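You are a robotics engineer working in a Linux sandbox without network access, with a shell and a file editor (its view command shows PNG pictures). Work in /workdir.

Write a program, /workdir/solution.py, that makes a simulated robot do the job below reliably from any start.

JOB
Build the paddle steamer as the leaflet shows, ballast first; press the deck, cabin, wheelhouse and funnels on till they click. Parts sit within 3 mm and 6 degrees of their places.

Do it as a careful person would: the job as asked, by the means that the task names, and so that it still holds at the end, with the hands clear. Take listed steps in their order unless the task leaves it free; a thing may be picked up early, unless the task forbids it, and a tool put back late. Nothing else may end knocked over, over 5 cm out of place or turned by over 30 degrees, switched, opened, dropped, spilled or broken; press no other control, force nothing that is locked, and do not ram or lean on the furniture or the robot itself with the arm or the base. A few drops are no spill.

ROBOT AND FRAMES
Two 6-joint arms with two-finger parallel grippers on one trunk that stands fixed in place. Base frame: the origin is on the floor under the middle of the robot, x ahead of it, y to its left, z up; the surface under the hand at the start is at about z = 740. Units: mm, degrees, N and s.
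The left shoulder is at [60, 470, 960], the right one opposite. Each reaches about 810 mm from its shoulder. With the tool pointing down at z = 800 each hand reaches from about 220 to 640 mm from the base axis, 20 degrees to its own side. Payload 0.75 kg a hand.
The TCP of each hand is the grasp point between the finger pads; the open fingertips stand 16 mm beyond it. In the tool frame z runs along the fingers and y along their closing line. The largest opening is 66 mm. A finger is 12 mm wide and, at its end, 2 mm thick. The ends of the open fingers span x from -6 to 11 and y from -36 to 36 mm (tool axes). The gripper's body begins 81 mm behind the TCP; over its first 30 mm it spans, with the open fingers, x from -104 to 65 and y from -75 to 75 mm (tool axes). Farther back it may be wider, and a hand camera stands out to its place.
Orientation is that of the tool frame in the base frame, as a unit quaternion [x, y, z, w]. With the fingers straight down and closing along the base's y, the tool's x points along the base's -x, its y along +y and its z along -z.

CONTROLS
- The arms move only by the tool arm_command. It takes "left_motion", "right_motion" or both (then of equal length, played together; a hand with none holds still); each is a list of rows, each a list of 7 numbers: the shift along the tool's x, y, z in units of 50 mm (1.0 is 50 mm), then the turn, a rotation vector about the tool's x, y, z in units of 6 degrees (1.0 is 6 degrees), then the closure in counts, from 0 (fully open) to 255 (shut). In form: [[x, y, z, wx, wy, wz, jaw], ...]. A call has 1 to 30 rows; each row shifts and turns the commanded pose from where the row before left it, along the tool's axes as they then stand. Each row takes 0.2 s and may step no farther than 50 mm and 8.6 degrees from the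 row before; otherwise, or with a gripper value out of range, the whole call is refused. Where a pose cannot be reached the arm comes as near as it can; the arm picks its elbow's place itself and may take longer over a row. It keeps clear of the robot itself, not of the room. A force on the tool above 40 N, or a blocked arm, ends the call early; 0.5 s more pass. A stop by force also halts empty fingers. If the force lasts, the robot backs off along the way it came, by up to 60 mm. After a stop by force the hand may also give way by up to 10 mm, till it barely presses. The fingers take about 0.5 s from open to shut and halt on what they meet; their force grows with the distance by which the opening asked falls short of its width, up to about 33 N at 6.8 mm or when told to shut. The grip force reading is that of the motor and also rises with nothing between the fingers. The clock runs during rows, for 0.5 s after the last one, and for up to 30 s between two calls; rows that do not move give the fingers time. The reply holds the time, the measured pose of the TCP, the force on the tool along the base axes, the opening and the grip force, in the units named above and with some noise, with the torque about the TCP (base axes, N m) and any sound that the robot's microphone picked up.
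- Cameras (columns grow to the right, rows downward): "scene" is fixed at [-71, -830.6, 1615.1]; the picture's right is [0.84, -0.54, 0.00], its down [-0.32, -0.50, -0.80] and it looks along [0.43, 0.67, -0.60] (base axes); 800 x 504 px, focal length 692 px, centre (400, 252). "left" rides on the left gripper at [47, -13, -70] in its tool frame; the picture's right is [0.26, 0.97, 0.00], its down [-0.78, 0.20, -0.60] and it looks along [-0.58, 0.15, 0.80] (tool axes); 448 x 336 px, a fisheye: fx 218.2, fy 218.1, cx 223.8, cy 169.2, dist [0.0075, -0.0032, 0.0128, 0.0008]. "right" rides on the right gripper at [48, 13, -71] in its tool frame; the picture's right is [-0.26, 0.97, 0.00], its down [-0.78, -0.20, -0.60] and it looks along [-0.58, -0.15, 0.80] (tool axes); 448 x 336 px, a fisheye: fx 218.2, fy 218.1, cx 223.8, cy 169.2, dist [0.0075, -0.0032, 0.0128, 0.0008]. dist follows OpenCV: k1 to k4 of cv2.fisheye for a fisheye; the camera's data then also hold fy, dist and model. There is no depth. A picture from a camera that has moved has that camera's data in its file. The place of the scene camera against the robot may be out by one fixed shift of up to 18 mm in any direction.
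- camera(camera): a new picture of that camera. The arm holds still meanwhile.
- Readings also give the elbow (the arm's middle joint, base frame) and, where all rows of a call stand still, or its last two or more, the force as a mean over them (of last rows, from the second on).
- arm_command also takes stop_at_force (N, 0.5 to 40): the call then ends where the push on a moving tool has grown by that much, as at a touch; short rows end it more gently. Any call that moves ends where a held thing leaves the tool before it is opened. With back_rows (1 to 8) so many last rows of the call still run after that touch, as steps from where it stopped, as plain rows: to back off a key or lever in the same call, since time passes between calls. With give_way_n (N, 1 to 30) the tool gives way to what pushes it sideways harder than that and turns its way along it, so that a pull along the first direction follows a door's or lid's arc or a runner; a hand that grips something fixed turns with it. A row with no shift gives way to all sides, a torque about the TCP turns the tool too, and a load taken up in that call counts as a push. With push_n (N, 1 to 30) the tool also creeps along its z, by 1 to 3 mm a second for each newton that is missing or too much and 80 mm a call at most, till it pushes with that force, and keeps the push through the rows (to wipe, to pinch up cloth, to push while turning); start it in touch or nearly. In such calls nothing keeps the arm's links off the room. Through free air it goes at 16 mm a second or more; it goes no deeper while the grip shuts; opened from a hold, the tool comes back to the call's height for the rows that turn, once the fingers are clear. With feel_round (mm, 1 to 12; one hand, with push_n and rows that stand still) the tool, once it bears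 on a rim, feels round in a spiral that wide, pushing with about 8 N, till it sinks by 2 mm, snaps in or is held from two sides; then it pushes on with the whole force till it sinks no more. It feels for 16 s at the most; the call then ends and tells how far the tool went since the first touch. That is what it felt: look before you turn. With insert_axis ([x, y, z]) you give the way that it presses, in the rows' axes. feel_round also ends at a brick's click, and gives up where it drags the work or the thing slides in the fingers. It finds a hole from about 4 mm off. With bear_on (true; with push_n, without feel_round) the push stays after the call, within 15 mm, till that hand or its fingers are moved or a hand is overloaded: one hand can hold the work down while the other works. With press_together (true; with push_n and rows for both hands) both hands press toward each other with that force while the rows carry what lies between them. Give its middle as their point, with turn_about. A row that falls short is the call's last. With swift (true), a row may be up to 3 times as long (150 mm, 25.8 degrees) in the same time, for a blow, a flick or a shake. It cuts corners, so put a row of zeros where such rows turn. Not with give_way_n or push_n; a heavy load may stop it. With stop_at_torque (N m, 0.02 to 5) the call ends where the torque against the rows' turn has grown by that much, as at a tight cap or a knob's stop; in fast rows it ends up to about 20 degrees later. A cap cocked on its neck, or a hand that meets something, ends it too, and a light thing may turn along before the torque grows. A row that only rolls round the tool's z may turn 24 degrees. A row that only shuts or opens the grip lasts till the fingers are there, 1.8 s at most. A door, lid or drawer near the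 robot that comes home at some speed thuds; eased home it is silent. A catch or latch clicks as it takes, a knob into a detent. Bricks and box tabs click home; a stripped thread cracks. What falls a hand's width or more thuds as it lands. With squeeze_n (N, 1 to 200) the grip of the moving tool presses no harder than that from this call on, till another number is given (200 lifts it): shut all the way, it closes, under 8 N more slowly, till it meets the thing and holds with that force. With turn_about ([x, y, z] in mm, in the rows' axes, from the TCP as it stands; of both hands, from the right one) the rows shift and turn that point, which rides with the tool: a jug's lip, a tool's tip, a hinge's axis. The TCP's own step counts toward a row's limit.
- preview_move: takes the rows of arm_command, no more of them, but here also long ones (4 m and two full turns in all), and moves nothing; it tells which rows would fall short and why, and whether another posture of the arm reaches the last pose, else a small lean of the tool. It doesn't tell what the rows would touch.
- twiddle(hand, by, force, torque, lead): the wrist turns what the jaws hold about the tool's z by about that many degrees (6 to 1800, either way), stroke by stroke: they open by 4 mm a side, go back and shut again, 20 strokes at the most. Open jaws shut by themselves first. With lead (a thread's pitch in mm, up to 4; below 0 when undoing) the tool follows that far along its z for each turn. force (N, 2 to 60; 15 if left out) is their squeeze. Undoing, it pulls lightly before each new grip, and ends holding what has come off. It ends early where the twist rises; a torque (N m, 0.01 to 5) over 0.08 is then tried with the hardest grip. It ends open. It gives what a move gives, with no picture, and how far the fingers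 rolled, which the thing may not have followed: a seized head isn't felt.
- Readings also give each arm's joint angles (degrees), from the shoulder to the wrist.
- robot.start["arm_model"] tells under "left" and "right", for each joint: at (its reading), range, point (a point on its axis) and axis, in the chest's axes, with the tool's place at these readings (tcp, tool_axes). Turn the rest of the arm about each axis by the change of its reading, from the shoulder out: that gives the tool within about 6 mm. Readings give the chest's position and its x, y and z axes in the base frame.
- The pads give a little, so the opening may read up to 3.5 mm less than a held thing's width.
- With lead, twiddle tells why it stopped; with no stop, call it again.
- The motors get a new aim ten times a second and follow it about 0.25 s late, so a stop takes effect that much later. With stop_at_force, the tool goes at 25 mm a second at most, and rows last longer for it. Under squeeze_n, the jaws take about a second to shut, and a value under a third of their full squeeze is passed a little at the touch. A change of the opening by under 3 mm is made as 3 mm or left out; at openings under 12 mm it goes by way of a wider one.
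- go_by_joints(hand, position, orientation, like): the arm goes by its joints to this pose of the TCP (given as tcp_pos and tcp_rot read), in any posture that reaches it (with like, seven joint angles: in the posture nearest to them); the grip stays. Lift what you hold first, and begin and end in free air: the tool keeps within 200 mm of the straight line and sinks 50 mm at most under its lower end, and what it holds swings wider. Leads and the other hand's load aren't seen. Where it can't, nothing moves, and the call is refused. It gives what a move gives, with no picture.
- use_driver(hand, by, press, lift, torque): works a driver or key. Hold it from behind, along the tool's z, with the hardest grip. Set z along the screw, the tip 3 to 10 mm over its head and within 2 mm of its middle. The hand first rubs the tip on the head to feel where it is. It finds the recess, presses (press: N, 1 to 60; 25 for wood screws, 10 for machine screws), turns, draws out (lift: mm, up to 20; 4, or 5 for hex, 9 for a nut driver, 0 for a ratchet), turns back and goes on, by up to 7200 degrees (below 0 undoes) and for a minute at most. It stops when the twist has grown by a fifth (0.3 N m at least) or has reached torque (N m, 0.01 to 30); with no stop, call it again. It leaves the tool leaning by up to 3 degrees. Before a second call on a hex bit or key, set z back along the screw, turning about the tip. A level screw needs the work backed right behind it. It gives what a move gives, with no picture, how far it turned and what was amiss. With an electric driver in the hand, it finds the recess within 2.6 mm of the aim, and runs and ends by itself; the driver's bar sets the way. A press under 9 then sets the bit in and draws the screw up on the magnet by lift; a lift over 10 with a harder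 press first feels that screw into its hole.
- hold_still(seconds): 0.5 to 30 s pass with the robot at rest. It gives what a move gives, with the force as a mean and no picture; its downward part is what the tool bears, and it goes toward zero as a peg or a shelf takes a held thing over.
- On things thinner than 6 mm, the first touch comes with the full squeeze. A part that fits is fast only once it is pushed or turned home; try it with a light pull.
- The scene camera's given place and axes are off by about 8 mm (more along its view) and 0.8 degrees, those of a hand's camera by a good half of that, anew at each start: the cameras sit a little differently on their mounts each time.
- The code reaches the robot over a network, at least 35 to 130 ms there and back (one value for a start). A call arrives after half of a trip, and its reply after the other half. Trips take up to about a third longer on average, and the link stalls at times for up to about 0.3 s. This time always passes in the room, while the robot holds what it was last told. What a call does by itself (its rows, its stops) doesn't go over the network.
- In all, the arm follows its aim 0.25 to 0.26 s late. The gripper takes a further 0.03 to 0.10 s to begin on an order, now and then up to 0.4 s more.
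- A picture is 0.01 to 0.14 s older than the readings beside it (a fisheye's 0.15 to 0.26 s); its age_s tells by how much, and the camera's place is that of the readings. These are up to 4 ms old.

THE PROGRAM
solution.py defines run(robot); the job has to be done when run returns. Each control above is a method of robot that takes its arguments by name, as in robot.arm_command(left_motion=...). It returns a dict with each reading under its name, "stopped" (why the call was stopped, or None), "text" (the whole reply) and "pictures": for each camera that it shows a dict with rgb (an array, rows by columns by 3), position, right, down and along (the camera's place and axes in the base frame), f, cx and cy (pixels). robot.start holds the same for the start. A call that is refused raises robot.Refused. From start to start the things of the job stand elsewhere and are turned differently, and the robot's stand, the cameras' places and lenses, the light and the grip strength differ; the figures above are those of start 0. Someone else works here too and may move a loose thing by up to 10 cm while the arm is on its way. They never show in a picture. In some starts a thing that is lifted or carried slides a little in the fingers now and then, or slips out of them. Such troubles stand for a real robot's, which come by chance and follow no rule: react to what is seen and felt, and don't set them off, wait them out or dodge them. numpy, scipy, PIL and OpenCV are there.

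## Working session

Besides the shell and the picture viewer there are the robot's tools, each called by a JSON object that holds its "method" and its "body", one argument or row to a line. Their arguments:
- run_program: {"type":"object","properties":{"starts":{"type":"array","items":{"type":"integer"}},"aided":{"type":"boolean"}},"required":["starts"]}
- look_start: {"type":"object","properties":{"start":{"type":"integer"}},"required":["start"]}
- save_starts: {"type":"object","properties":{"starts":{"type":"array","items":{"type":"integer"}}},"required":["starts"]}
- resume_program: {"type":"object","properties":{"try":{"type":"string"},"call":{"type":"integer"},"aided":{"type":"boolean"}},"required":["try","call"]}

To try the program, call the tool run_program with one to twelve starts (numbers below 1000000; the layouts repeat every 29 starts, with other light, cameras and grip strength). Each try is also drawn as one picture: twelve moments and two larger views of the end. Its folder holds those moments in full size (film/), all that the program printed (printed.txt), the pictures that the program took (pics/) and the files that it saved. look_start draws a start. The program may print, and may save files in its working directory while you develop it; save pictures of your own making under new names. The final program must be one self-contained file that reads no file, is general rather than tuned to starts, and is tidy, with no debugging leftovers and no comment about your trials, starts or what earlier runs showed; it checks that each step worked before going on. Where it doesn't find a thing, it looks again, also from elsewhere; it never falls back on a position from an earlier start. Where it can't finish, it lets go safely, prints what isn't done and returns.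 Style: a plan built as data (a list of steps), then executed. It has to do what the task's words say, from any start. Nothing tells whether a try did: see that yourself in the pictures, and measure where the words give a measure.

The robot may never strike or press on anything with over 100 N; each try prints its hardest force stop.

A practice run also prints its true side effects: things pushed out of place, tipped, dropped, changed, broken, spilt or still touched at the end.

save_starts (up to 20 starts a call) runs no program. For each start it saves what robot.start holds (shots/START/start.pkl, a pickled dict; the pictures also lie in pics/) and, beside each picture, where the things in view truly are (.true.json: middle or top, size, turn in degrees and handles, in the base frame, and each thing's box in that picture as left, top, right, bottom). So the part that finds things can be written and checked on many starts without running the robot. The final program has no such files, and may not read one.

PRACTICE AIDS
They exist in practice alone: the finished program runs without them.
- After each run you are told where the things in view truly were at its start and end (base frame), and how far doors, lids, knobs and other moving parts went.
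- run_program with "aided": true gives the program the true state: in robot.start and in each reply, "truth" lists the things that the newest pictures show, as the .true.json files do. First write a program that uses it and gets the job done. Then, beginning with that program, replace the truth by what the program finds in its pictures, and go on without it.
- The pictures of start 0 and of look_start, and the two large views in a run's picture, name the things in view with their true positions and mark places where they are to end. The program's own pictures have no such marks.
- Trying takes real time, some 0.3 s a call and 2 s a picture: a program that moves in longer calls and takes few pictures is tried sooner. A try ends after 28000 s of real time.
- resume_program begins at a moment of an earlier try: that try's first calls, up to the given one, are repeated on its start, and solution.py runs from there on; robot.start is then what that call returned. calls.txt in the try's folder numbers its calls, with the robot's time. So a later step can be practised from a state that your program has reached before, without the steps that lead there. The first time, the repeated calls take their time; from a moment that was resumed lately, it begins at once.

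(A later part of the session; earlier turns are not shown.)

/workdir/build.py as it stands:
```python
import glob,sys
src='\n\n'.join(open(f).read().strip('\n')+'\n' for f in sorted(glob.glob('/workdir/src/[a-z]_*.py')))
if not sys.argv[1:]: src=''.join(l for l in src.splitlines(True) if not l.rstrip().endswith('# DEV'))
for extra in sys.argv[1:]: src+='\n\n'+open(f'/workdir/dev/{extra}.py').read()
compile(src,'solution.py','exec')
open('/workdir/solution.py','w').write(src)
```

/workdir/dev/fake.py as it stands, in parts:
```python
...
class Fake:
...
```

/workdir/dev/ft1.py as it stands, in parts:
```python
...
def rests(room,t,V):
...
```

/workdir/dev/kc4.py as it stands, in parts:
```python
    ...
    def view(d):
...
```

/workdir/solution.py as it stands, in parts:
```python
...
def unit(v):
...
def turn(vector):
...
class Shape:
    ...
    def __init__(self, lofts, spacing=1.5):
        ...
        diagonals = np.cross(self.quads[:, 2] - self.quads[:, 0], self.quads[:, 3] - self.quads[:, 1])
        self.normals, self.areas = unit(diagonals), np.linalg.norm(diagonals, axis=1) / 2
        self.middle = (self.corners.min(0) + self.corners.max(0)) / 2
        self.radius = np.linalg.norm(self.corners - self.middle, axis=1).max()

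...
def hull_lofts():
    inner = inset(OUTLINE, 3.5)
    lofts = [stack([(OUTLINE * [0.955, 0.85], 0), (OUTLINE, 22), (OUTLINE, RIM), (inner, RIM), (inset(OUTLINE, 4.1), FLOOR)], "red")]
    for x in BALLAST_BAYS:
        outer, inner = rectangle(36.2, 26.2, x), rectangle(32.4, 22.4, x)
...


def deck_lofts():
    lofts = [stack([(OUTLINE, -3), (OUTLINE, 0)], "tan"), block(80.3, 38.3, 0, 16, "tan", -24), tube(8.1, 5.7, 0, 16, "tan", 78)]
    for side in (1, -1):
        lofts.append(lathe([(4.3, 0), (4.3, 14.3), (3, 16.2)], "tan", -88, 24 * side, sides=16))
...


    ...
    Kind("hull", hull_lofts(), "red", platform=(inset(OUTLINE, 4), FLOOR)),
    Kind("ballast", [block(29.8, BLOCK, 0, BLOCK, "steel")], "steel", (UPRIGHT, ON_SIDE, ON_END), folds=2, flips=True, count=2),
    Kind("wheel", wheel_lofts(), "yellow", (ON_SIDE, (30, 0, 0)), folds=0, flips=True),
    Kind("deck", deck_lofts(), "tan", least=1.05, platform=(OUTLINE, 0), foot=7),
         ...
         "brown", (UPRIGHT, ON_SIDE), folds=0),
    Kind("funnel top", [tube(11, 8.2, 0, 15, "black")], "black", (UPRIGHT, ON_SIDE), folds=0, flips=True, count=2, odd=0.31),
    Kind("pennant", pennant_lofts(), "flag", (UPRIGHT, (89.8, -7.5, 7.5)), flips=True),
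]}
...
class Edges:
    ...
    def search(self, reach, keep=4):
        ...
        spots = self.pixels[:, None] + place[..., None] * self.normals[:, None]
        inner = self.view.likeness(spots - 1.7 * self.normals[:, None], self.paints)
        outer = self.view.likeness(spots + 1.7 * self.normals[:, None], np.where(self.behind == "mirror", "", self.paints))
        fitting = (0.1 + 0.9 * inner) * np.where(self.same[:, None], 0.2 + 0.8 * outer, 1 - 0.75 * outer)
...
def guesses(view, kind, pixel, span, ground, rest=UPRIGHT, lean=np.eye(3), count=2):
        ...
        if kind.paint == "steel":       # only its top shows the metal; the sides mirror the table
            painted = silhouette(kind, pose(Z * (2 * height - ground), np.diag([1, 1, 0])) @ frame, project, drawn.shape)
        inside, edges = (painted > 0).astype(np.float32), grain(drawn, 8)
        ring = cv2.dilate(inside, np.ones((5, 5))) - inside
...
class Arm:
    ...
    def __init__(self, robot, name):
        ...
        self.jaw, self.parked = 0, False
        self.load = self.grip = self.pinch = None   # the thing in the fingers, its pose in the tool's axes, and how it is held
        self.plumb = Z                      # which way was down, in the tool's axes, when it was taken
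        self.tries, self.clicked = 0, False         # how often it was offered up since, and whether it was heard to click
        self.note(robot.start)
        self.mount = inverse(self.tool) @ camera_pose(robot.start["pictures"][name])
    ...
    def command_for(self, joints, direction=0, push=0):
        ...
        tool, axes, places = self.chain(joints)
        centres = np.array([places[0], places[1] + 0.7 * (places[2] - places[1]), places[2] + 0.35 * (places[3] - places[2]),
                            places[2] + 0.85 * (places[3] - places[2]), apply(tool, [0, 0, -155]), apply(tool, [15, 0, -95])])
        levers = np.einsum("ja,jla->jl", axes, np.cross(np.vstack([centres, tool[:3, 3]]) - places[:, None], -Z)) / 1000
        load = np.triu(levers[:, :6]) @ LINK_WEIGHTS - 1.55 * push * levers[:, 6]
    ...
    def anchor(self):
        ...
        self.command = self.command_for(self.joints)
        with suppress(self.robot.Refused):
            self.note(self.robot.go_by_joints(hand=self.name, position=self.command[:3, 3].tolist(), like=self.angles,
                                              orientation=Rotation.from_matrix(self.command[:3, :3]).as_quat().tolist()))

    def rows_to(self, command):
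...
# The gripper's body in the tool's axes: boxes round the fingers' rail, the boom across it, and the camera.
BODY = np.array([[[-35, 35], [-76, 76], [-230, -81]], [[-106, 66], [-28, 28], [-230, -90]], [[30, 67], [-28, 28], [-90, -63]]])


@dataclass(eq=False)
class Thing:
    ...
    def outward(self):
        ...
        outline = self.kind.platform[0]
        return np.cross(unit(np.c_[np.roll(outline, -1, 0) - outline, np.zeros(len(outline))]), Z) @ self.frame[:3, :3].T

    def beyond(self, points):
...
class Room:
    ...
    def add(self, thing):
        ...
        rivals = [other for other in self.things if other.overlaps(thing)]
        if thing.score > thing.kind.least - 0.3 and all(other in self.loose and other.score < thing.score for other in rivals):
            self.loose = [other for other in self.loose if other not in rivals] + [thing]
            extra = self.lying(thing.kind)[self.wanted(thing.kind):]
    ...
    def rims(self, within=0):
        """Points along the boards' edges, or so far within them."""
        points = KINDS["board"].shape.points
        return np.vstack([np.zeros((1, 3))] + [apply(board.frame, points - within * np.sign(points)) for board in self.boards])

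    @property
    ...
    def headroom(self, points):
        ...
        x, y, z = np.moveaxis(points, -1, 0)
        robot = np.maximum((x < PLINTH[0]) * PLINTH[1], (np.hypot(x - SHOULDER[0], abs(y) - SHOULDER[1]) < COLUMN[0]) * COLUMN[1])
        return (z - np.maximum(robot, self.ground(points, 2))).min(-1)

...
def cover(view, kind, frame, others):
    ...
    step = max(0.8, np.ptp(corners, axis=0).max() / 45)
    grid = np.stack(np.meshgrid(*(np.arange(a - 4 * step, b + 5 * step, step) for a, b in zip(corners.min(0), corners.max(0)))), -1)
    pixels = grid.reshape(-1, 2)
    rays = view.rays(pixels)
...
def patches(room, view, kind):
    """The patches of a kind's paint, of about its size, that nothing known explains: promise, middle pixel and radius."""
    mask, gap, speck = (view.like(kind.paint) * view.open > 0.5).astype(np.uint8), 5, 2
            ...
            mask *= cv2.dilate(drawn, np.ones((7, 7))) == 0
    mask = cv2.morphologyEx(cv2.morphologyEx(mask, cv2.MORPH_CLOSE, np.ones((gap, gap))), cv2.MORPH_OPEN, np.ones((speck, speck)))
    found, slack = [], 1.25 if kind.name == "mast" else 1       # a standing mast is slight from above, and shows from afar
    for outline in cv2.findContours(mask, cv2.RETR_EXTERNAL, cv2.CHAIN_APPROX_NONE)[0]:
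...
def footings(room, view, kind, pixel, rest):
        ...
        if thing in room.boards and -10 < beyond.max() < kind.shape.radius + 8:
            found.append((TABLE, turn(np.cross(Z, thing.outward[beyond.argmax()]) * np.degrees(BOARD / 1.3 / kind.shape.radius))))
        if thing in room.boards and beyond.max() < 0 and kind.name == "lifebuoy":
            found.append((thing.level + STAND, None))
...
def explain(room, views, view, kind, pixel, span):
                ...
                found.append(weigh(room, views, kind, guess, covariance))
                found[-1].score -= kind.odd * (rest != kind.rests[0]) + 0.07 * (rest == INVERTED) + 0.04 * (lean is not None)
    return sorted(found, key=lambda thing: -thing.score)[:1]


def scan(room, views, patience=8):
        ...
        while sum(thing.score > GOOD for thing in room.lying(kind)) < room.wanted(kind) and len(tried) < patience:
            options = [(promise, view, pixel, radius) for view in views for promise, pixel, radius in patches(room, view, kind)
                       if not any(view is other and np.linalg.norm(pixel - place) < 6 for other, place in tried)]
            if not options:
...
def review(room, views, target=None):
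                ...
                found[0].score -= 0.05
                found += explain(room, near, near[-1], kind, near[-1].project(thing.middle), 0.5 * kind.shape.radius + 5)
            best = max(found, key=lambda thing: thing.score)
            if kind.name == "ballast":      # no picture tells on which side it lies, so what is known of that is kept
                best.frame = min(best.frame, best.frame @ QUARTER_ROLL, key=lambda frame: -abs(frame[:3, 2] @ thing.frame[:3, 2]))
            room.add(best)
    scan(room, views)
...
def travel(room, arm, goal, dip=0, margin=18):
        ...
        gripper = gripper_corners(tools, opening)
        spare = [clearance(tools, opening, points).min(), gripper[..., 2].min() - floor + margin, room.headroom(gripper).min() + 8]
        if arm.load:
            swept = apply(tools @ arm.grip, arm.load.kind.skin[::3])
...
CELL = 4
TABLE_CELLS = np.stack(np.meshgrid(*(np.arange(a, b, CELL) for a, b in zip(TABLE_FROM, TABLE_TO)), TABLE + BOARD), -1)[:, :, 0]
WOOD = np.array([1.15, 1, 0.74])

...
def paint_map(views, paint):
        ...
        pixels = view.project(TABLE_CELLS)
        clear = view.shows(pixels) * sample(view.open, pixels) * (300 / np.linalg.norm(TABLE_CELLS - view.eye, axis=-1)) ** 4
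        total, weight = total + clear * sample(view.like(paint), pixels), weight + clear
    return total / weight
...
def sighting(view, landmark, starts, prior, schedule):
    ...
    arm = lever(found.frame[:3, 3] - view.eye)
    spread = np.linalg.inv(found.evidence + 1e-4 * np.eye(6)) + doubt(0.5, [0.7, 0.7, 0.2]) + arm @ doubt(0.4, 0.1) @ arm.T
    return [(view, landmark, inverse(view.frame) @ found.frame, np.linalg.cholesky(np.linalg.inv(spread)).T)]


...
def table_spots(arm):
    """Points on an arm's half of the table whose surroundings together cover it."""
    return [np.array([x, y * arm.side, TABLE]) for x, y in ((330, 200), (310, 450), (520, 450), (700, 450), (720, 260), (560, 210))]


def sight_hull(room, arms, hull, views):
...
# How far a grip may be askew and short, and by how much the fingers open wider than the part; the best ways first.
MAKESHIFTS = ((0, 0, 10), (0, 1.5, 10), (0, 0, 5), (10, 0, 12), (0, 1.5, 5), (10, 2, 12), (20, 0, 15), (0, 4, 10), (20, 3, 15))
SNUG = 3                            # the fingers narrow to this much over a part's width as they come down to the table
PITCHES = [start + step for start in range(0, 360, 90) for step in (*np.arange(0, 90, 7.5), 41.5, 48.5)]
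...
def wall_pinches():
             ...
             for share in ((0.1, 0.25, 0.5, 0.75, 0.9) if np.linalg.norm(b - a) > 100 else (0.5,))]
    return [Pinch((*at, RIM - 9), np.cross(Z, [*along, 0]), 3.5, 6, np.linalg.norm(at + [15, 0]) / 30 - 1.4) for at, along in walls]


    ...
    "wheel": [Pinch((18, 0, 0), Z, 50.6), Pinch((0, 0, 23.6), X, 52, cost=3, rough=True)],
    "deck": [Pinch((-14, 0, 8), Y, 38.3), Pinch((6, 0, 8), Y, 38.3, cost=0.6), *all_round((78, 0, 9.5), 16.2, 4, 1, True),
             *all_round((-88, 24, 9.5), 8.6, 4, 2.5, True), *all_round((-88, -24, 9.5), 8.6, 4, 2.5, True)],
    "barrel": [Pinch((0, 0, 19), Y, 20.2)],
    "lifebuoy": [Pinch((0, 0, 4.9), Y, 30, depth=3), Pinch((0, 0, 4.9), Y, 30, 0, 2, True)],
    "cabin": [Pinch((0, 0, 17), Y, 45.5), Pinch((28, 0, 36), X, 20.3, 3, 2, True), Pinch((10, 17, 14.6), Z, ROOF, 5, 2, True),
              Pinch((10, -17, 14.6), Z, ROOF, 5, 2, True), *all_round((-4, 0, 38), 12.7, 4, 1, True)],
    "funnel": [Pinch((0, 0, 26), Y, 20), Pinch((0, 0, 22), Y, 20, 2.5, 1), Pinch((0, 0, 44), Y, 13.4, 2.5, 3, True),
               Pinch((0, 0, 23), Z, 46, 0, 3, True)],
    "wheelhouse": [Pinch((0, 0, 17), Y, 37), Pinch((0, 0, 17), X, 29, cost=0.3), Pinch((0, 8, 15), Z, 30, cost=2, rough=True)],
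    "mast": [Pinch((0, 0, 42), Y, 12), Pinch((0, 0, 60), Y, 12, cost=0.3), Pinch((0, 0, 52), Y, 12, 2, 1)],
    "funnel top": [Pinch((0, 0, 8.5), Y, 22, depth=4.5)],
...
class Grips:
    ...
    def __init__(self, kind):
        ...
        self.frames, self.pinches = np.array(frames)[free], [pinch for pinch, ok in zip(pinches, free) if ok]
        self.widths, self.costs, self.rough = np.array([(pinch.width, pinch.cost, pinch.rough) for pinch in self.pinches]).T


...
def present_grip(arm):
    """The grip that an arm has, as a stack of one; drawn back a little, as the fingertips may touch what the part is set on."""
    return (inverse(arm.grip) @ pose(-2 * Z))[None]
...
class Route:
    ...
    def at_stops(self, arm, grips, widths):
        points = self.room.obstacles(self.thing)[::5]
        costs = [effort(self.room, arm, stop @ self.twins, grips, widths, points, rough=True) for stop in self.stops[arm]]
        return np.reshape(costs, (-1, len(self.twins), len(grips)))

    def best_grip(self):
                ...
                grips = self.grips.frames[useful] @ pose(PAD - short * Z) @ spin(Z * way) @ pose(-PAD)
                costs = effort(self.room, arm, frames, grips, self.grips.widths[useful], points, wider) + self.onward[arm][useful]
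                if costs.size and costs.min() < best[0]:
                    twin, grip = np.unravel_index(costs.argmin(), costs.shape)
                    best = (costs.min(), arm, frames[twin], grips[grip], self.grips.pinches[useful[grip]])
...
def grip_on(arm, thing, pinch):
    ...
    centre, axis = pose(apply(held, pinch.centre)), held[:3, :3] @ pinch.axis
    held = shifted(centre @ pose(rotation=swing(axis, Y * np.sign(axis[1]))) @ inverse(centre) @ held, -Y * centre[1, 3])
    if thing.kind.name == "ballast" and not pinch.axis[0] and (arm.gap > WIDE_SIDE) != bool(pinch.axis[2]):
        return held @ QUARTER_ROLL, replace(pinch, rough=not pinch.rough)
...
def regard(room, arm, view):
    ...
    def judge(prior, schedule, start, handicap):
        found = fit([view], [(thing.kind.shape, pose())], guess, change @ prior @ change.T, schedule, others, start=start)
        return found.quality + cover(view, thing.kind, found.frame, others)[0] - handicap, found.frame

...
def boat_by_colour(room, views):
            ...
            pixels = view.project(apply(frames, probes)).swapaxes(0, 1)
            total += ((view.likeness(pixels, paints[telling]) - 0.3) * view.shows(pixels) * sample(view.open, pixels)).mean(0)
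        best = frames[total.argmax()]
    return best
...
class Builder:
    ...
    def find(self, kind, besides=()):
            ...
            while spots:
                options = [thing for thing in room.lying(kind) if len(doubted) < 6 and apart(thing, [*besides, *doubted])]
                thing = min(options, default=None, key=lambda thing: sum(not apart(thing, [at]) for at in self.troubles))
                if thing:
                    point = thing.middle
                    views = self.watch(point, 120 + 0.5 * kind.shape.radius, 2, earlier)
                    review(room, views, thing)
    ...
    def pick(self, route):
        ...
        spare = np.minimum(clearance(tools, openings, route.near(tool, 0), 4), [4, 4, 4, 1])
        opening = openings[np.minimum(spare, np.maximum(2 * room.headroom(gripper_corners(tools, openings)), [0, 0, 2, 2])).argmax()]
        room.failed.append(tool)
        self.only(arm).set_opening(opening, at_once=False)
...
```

```bash
cd /workdir/dev; cat > /tmp/wrap.py <<'E'
import glob
P=[
('''    lofts = [stack([(OUTLINE * [0.955, 0.85], 0), (OUTLINE, 22), (OUTLINE, RIM), (inner, RIM), (inset(OUTLINE, 4.1), FLOOR)], "red")]
''','''    levels = [(OUTLINE * [0.955, 0.85], 0), (OUTLINE, 22), (OUTLINE, RIM), (inner, RIM), (inset(OUTLINE, 4.1), FLOOR)]
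    lofts = [stack(levels, "red")]
'''),
('''block(80.3, 38.3, 0, 16, "tan", -24), tube(''','''block(80.3, 38.3, 0, 16, "tan", -24),
             tube('''),
('''(UPRIGHT, ON_SIDE, ON_END), folds=2, flips=True, count=2),''','''(UPRIGHT, ON_SIDE, ON_END),
         folds=2, flips=True, count=2),'''),
('''"black", (UPRIGHT, ON_SIDE), folds=0, flips=True, count=2, odd''','''"black", (UPRIGHT, ON_SIDE),
         folds=0, flips=True, count=2, odd'''),
('''self.normals[:, None], np.where(self.behind == "mirror", "", self.paints))''','''self.normals[:, None],
                                   np.where(self.behind == "mirror", "", self.paints))'''),
('''            painted = silhouette(kind, pose(Z * (2 * height - ground), np.diag([1, 1, 0])) @ frame, project, drawn.shape)
''','''            top = pose(Z * (2 * height - ground), np.diag([1, 1, 0])) @ frame
            painted = silhouette(kind, top, project, drawn.shape)
'''),
('''        self.load = self.grip = self.pinch = None   # the thing in the fingers, its pose in the tool's axes, and how it is held
''','''        self.load = self.pinch = None       # the thing in the fingers, and how it is held
        self.grip = None                    # its pose in the tool's axes
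'''),
('''        self.tries, self.clicked = 0, False         # how often it was offered up since, and whether it was heard to click
''','''        self.tries = 0                      # how often it was offered up since
        self.clicked = False                # whether it was heard to click
'''),
('''        centres = np.array([places[0], places[1] + 0.7 * (places[2] - places[1]), places[2] + 0.35 * (places[3] - places[2]),
                            places[2] + 0.85 * (places[3] - places[2]), apply(tool, [0, 0, -155]), apply(tool, [15, 0, -95])])
''','''        upper, fore = places[2] - places[1], places[3] - places[2]
        centres = np.array([places[0], places[1] + 0.7 * upper, places[2] + 0.35 * fore, places[2] + 0.85 * fore,
                            apply(tool, [0, 0, -155]), apply(tool, [15, 0, -95])])
'''),
('''        with suppress(self.robot.Refused):
            self.note(self.robot.go_by_joints(hand=self.name, position=self.command[:3, 3].tolist(), like=self.angles,
                                              orientation=Rotation.from_matrix(self.command[:3, :3]).as_quat().tolist()))
''','''        orientation = Rotation.from_matrix(self.command[:3, :3]).as_quat().tolist()
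        with suppress(self.robot.Refused):
            self.note(self.robot.go_by_joints(hand=self.name, position=self.command[:3, 3].tolist(),
                                              orientation=orientation, like=self.angles))
'''),
('''[-230, -81]], [[-106, 66], [-28, 28], [-230, -90]], [[30, 67]''','''[-230, -81]],
                 [[-106, 66], [-28, 28], [-230, -90]],
                 [[30, 67]'''),
('''        return np.cross(unit(np.c_[np.roll(outline, -1, 0) - outline, np.zeros(len(outline))]), Z) @ self.frame[:3, :3].T
''','''        along = unit(np.c_[np.roll(outline, -1, 0) - outline, np.zeros(len(outline))])
        return np.cross(along, Z) @ self.frame[:3, :3].T
'''),
('''        if thing.score > thing.kind.least - 0.3 and all(other in self.loose and other.score < thing.score for other in rivals):
''','''        surest = all(other in self.loose and other.score < thing.score for other in rivals)
        if surest and thing.score > thing.kind.least - 0.3:
'''),
('''        points = KINDS["board"].shape.points
        return np.vstack([np.zeros((1, 3))] + [apply(board.frame, points - within * np.sign(points)) for board in self.boards])
''','''        points = KINDS["board"].shape.points - within * np.sign(KINDS["board"].shape.points)
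        return np.vstack([np.zeros((1, 3))] + [apply(board.frame, points) for board in self.boards])
'''),
('''        robot = np.maximum((x < PLINTH[0]) * PLINTH[1], (np.hypot(x - SHOULDER[0], abs(y) - SHOULDER[1]) < COLUMN[0]) * COLUMN[1])
''','''        over_column = np.hypot(x - SHOULDER[0], abs(y) - SHOULDER[1]) < COLUMN[0]
        robot = np.maximum((x < PLINTH[0]) * PLINTH[1], over_column * COLUMN[1])
'''),
('''    grid = np.stack(np.meshgrid(*(np.arange(a - 4 * step, b + 5 * step, step) for a, b in zip(corners.min(0), corners.max(0)))), -1)
''','''    ranges = [np.arange(a - 4 * step, b + 5 * step, step) for a, b in zip(corners.min(0), corners.max(0))]
    grid = np.stack(np.meshgrid(*ranges), -1)
'''),
('''that nothing known explains: promise, middle pixel and radius.''','''that nothing known explains: promise, pixel and radius.'''),
('''    mask = cv2.morphologyEx(cv2.morphologyEx(mask, cv2.MORPH_CLOSE, np.ones((gap, gap))), cv2.MORPH_OPEN, np.ones((speck, speck)))
''','''    mask = cv2.morphologyEx(mask, cv2.MORPH_CLOSE, np.ones((gap, gap)))
    mask = cv2.morphologyEx(mask, cv2.MORPH_OPEN, np.ones((speck, speck)))
'''),
('''if kind.name == "mast" else 1       # a standing mast is slight from above, and shows from afar''','''if kind.name == "mast" else 1   # a standing mast is slight from above, but shows from afar'''),
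('''            found.append((TABLE, turn(np.cross(Z, thing.outward[beyond.argmax()]) * np.degrees(BOARD / 1.3 / kind.shape.radius))))
''','''            angle = np.degrees(BOARD / 1.3 / kind.shape.radius)
            found.append((TABLE, turn(np.cross(Z, thing.outward[beyond.argmax()]) * angle)))
'''),
('''                found[-1].score -= kind.odd * (rest != kind.rests[0]) + 0.07 * (rest == INVERTED) + 0.04 * (lean is not None)
''','''                found[-1].score -= kind.odd * (rest != kind.rests[0]) + 0.07 * (rest == INVERTED)
                found[-1].score -= 0.04 * (lean is not None)
'''),
('''            options = [(promise, view, pixel, radius) for view in views for promise''','''            options = [(promise, view, pixel, radius) for view in views
                       for promise'''),
('''                found += explain(room, near, near[-1], kind, near[-1].project(thing.middle), 0.5 * kind.shape.radius + 5)
''','''                pixel = near[-1].project(thing.middle)
                found += explain(room, near, near[-1], kind, pixel, 0.5 * kind.shape.radius + 5)
'''),
('''best.frame @ QUARTER_ROLL, key=lambda''','''best.frame @ QUARTER_ROLL,
                                 key=lambda'''),
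('''floor + margin, room.headroom(gripper).min() + 8]''','''floor + margin,
                 room.headroom(gripper).min() + 8]'''),
('''TABLE_CELLS = np.stack(np.meshgrid(*(np.arange(a, b, CELL) for a, b in zip(TABLE_FROM, TABLE_TO)), TABLE + BOARD), -1)[:, :, 0]
''','''TABLE_STEPS = [np.arange(a, b, CELL) for a, b in zip(TABLE_FROM, TABLE_TO)]
TABLE_CELLS = np.stack(np.meshgrid(*TABLE_STEPS, TABLE + BOARD), -1)[:, :, 0]
'''),
('''        clear = view.shows(pixels) * sample(view.open, pixels) * (300 / np.linalg.norm(TABLE_CELLS - view.eye, axis=-1)) ** 4
''','''        nearness = 300 / np.linalg.norm(TABLE_CELLS - view.eye, axis=-1)
        clear = view.shows(pixels) * sample(view.open, pixels) * nearness ** 4
'''),
('''    spread = np.linalg.inv(found.evidence + 1e-4 * np.eye(6)) + doubt(0.5, [0.7, 0.7, 0.2]) + arm @ doubt(0.4, 0.1) @ arm.T
''','''    spread = np.linalg.inv(found.evidence + 1e-4 * np.eye(6))
    spread = spread + doubt(0.5, [0.7, 0.7, 0.2]) + arm @ doubt(0.4, 0.1) @ arm.T
'''),
('''    return [np.array([x, y * arm.side, TABLE]) for x, y in ((330, 200), (310, 450), (520, 450), (700, 450), (720, 260), (560, 210))]
''','''    return [np.array([x, y * arm.side, TABLE])
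            for x, y in ((330, 200), (310, 450), (520, 450), (700, 450), (720, 260), (560, 210))]
'''),
('''(10, 0, 12), (0, 1.5, 5), (10, 2, 12)''','''(10, 0, 12), (0, 1.5, 5),
              (10, 2, 12)'''),
(''' / 30 - 1.4) for at, along in walls]''',''' / 30 - 1.4)
            for at, along in walls]'''),
('''cost=0.6), *all_round((78, 0, 9.5)''','''cost=0.6),
             *all_round((78, 0, 9.5)'''),
('''20.3, 3, 2, True), Pinch((10, 17, 14.6), Z, ROOF, 5, 2, True),
              Pinch((10, -17, 14.6), Z, ROOF, 5, 2, True), *all_round''','''20.3, 3, 2, True),
              Pinch((10, 17, 14.6), Z, ROOF, 5, 2, True), Pinch((10, -17, 14.6), Z, ROOF, 5, 2, True),
              *all_round'''),
('''X, 29, cost=0.3), Pinch((0, 8, 15)''','''X, 29, cost=0.3),
                   Pinch((0, 8, 15)'''),
('''        self.widths, self.costs, self.rough = np.array([(pinch.width, pinch.cost, pinch.rough) for pinch in self.pinches]).T
''','''        self.widths, self.costs, self.rough = np.array([(p.width, p.cost, p.rough) for p in self.pinches]).T
'''),
('''"""The grip that an arm has, as a stack of one; drawn back a little, as the fingertips may touch what the part is set on."""''',
 '''"""An arm's grip, as a stack of one; drawn back a little, as the fingertips may touch what the part is set on."""'''),
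('''points, rough=True) for stop in self.stops[arm]]''','''points, rough=True)
                 for stop in self.stops[arm]]'''),
('''self.grips.widths[useful], points, wider) + self.onward[arm][useful]
''','''self.grips.widths[useful], points, wider)
                costs += self.onward[arm][useful]
'''),
('''    held = shifted(centre @ pose(rotation=swing(axis, Y * np.sign(axis[1]))) @ inverse(centre) @ held, -Y * centre[1, 3])
''','''    squaring = centre @ pose(rotation=swing(axis, Y * np.sign(axis[1]))) @ inverse(centre)
    held = shifted(squaring @ held, -Y * centre[1, 3])
'''),
('''change @ prior @ change.T, schedule, others, start=start)''','''change @ prior @ change.T, schedule, others,
                    start=start)'''),
('''            total += ((view.likeness(pixels, paints[telling]) - 0.3) * view.shows(pixels) * sample(view.open, pixels)).mean(0)
''','''            likeness = view.likeness(pixels, paints[telling]) - 0.3
            total += (likeness * view.shows(pixels) * sample(view.open, pixels)).mean(0)
'''),
('''                options = [thing for thing in room.lying(kind) if len(doubted) < 6 and apart(thing, [*besides, *doubted])]
                thing = min(options, default=None, key=lambda thing: sum(not apart(thing, [at]) for at in self.troubles))
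''','''                options = [thing for thing in room.lying(kind)
                           if len(doubted) < 6 and apart(thing, [*besides, *doubted])]
                thing = min(options, default=None,
                            key=lambda thing: sum(not apart(thing, [at]) for at in self.troubles))
'''),
('''        opening = openings[np.minimum(spare, np.maximum(2 * room.headroom(gripper_corners(tools, openings)), [0, 0, 2, 2])).argmax()]
''','''        headroom = np.maximum(2 * room.headroom(gripper_corners(tools, openings)), [0, 0, 2, 2])
        opening = openings[np.minimum(spare, headroom).argmax()]
'''),
('''        self.normals, self.areas = unit(diagonals), np.linalg.norm(diagonals, axis=1) / 2
''','''        self.normals = unit(diagonals)
'''),
]
F={f:open(f).read() for f in glob.glob('/workdir/src/*.py')}
for a,b in P:
    hit=[f for f in F if a in F[f]]
    assert len(hit)==1 and F[hit[0]].count(a)==1,(a,hit)
    F[hit[0]]=F[hit[0]].replace(a,b)
for f,s in F.items(): open(f,'w').write(s)
E
python /tmp/wrap.py && cd .. && python build.py && awk 'length($0)>120 {print FNR": "$0}' solution.py; wc -l solution.py; OMP_NUM_THREADS=1 python -c "import solution; print(len(solution.PLAN))"; rm -rf __pycache__
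```

```text
2200 solution.py
17
```

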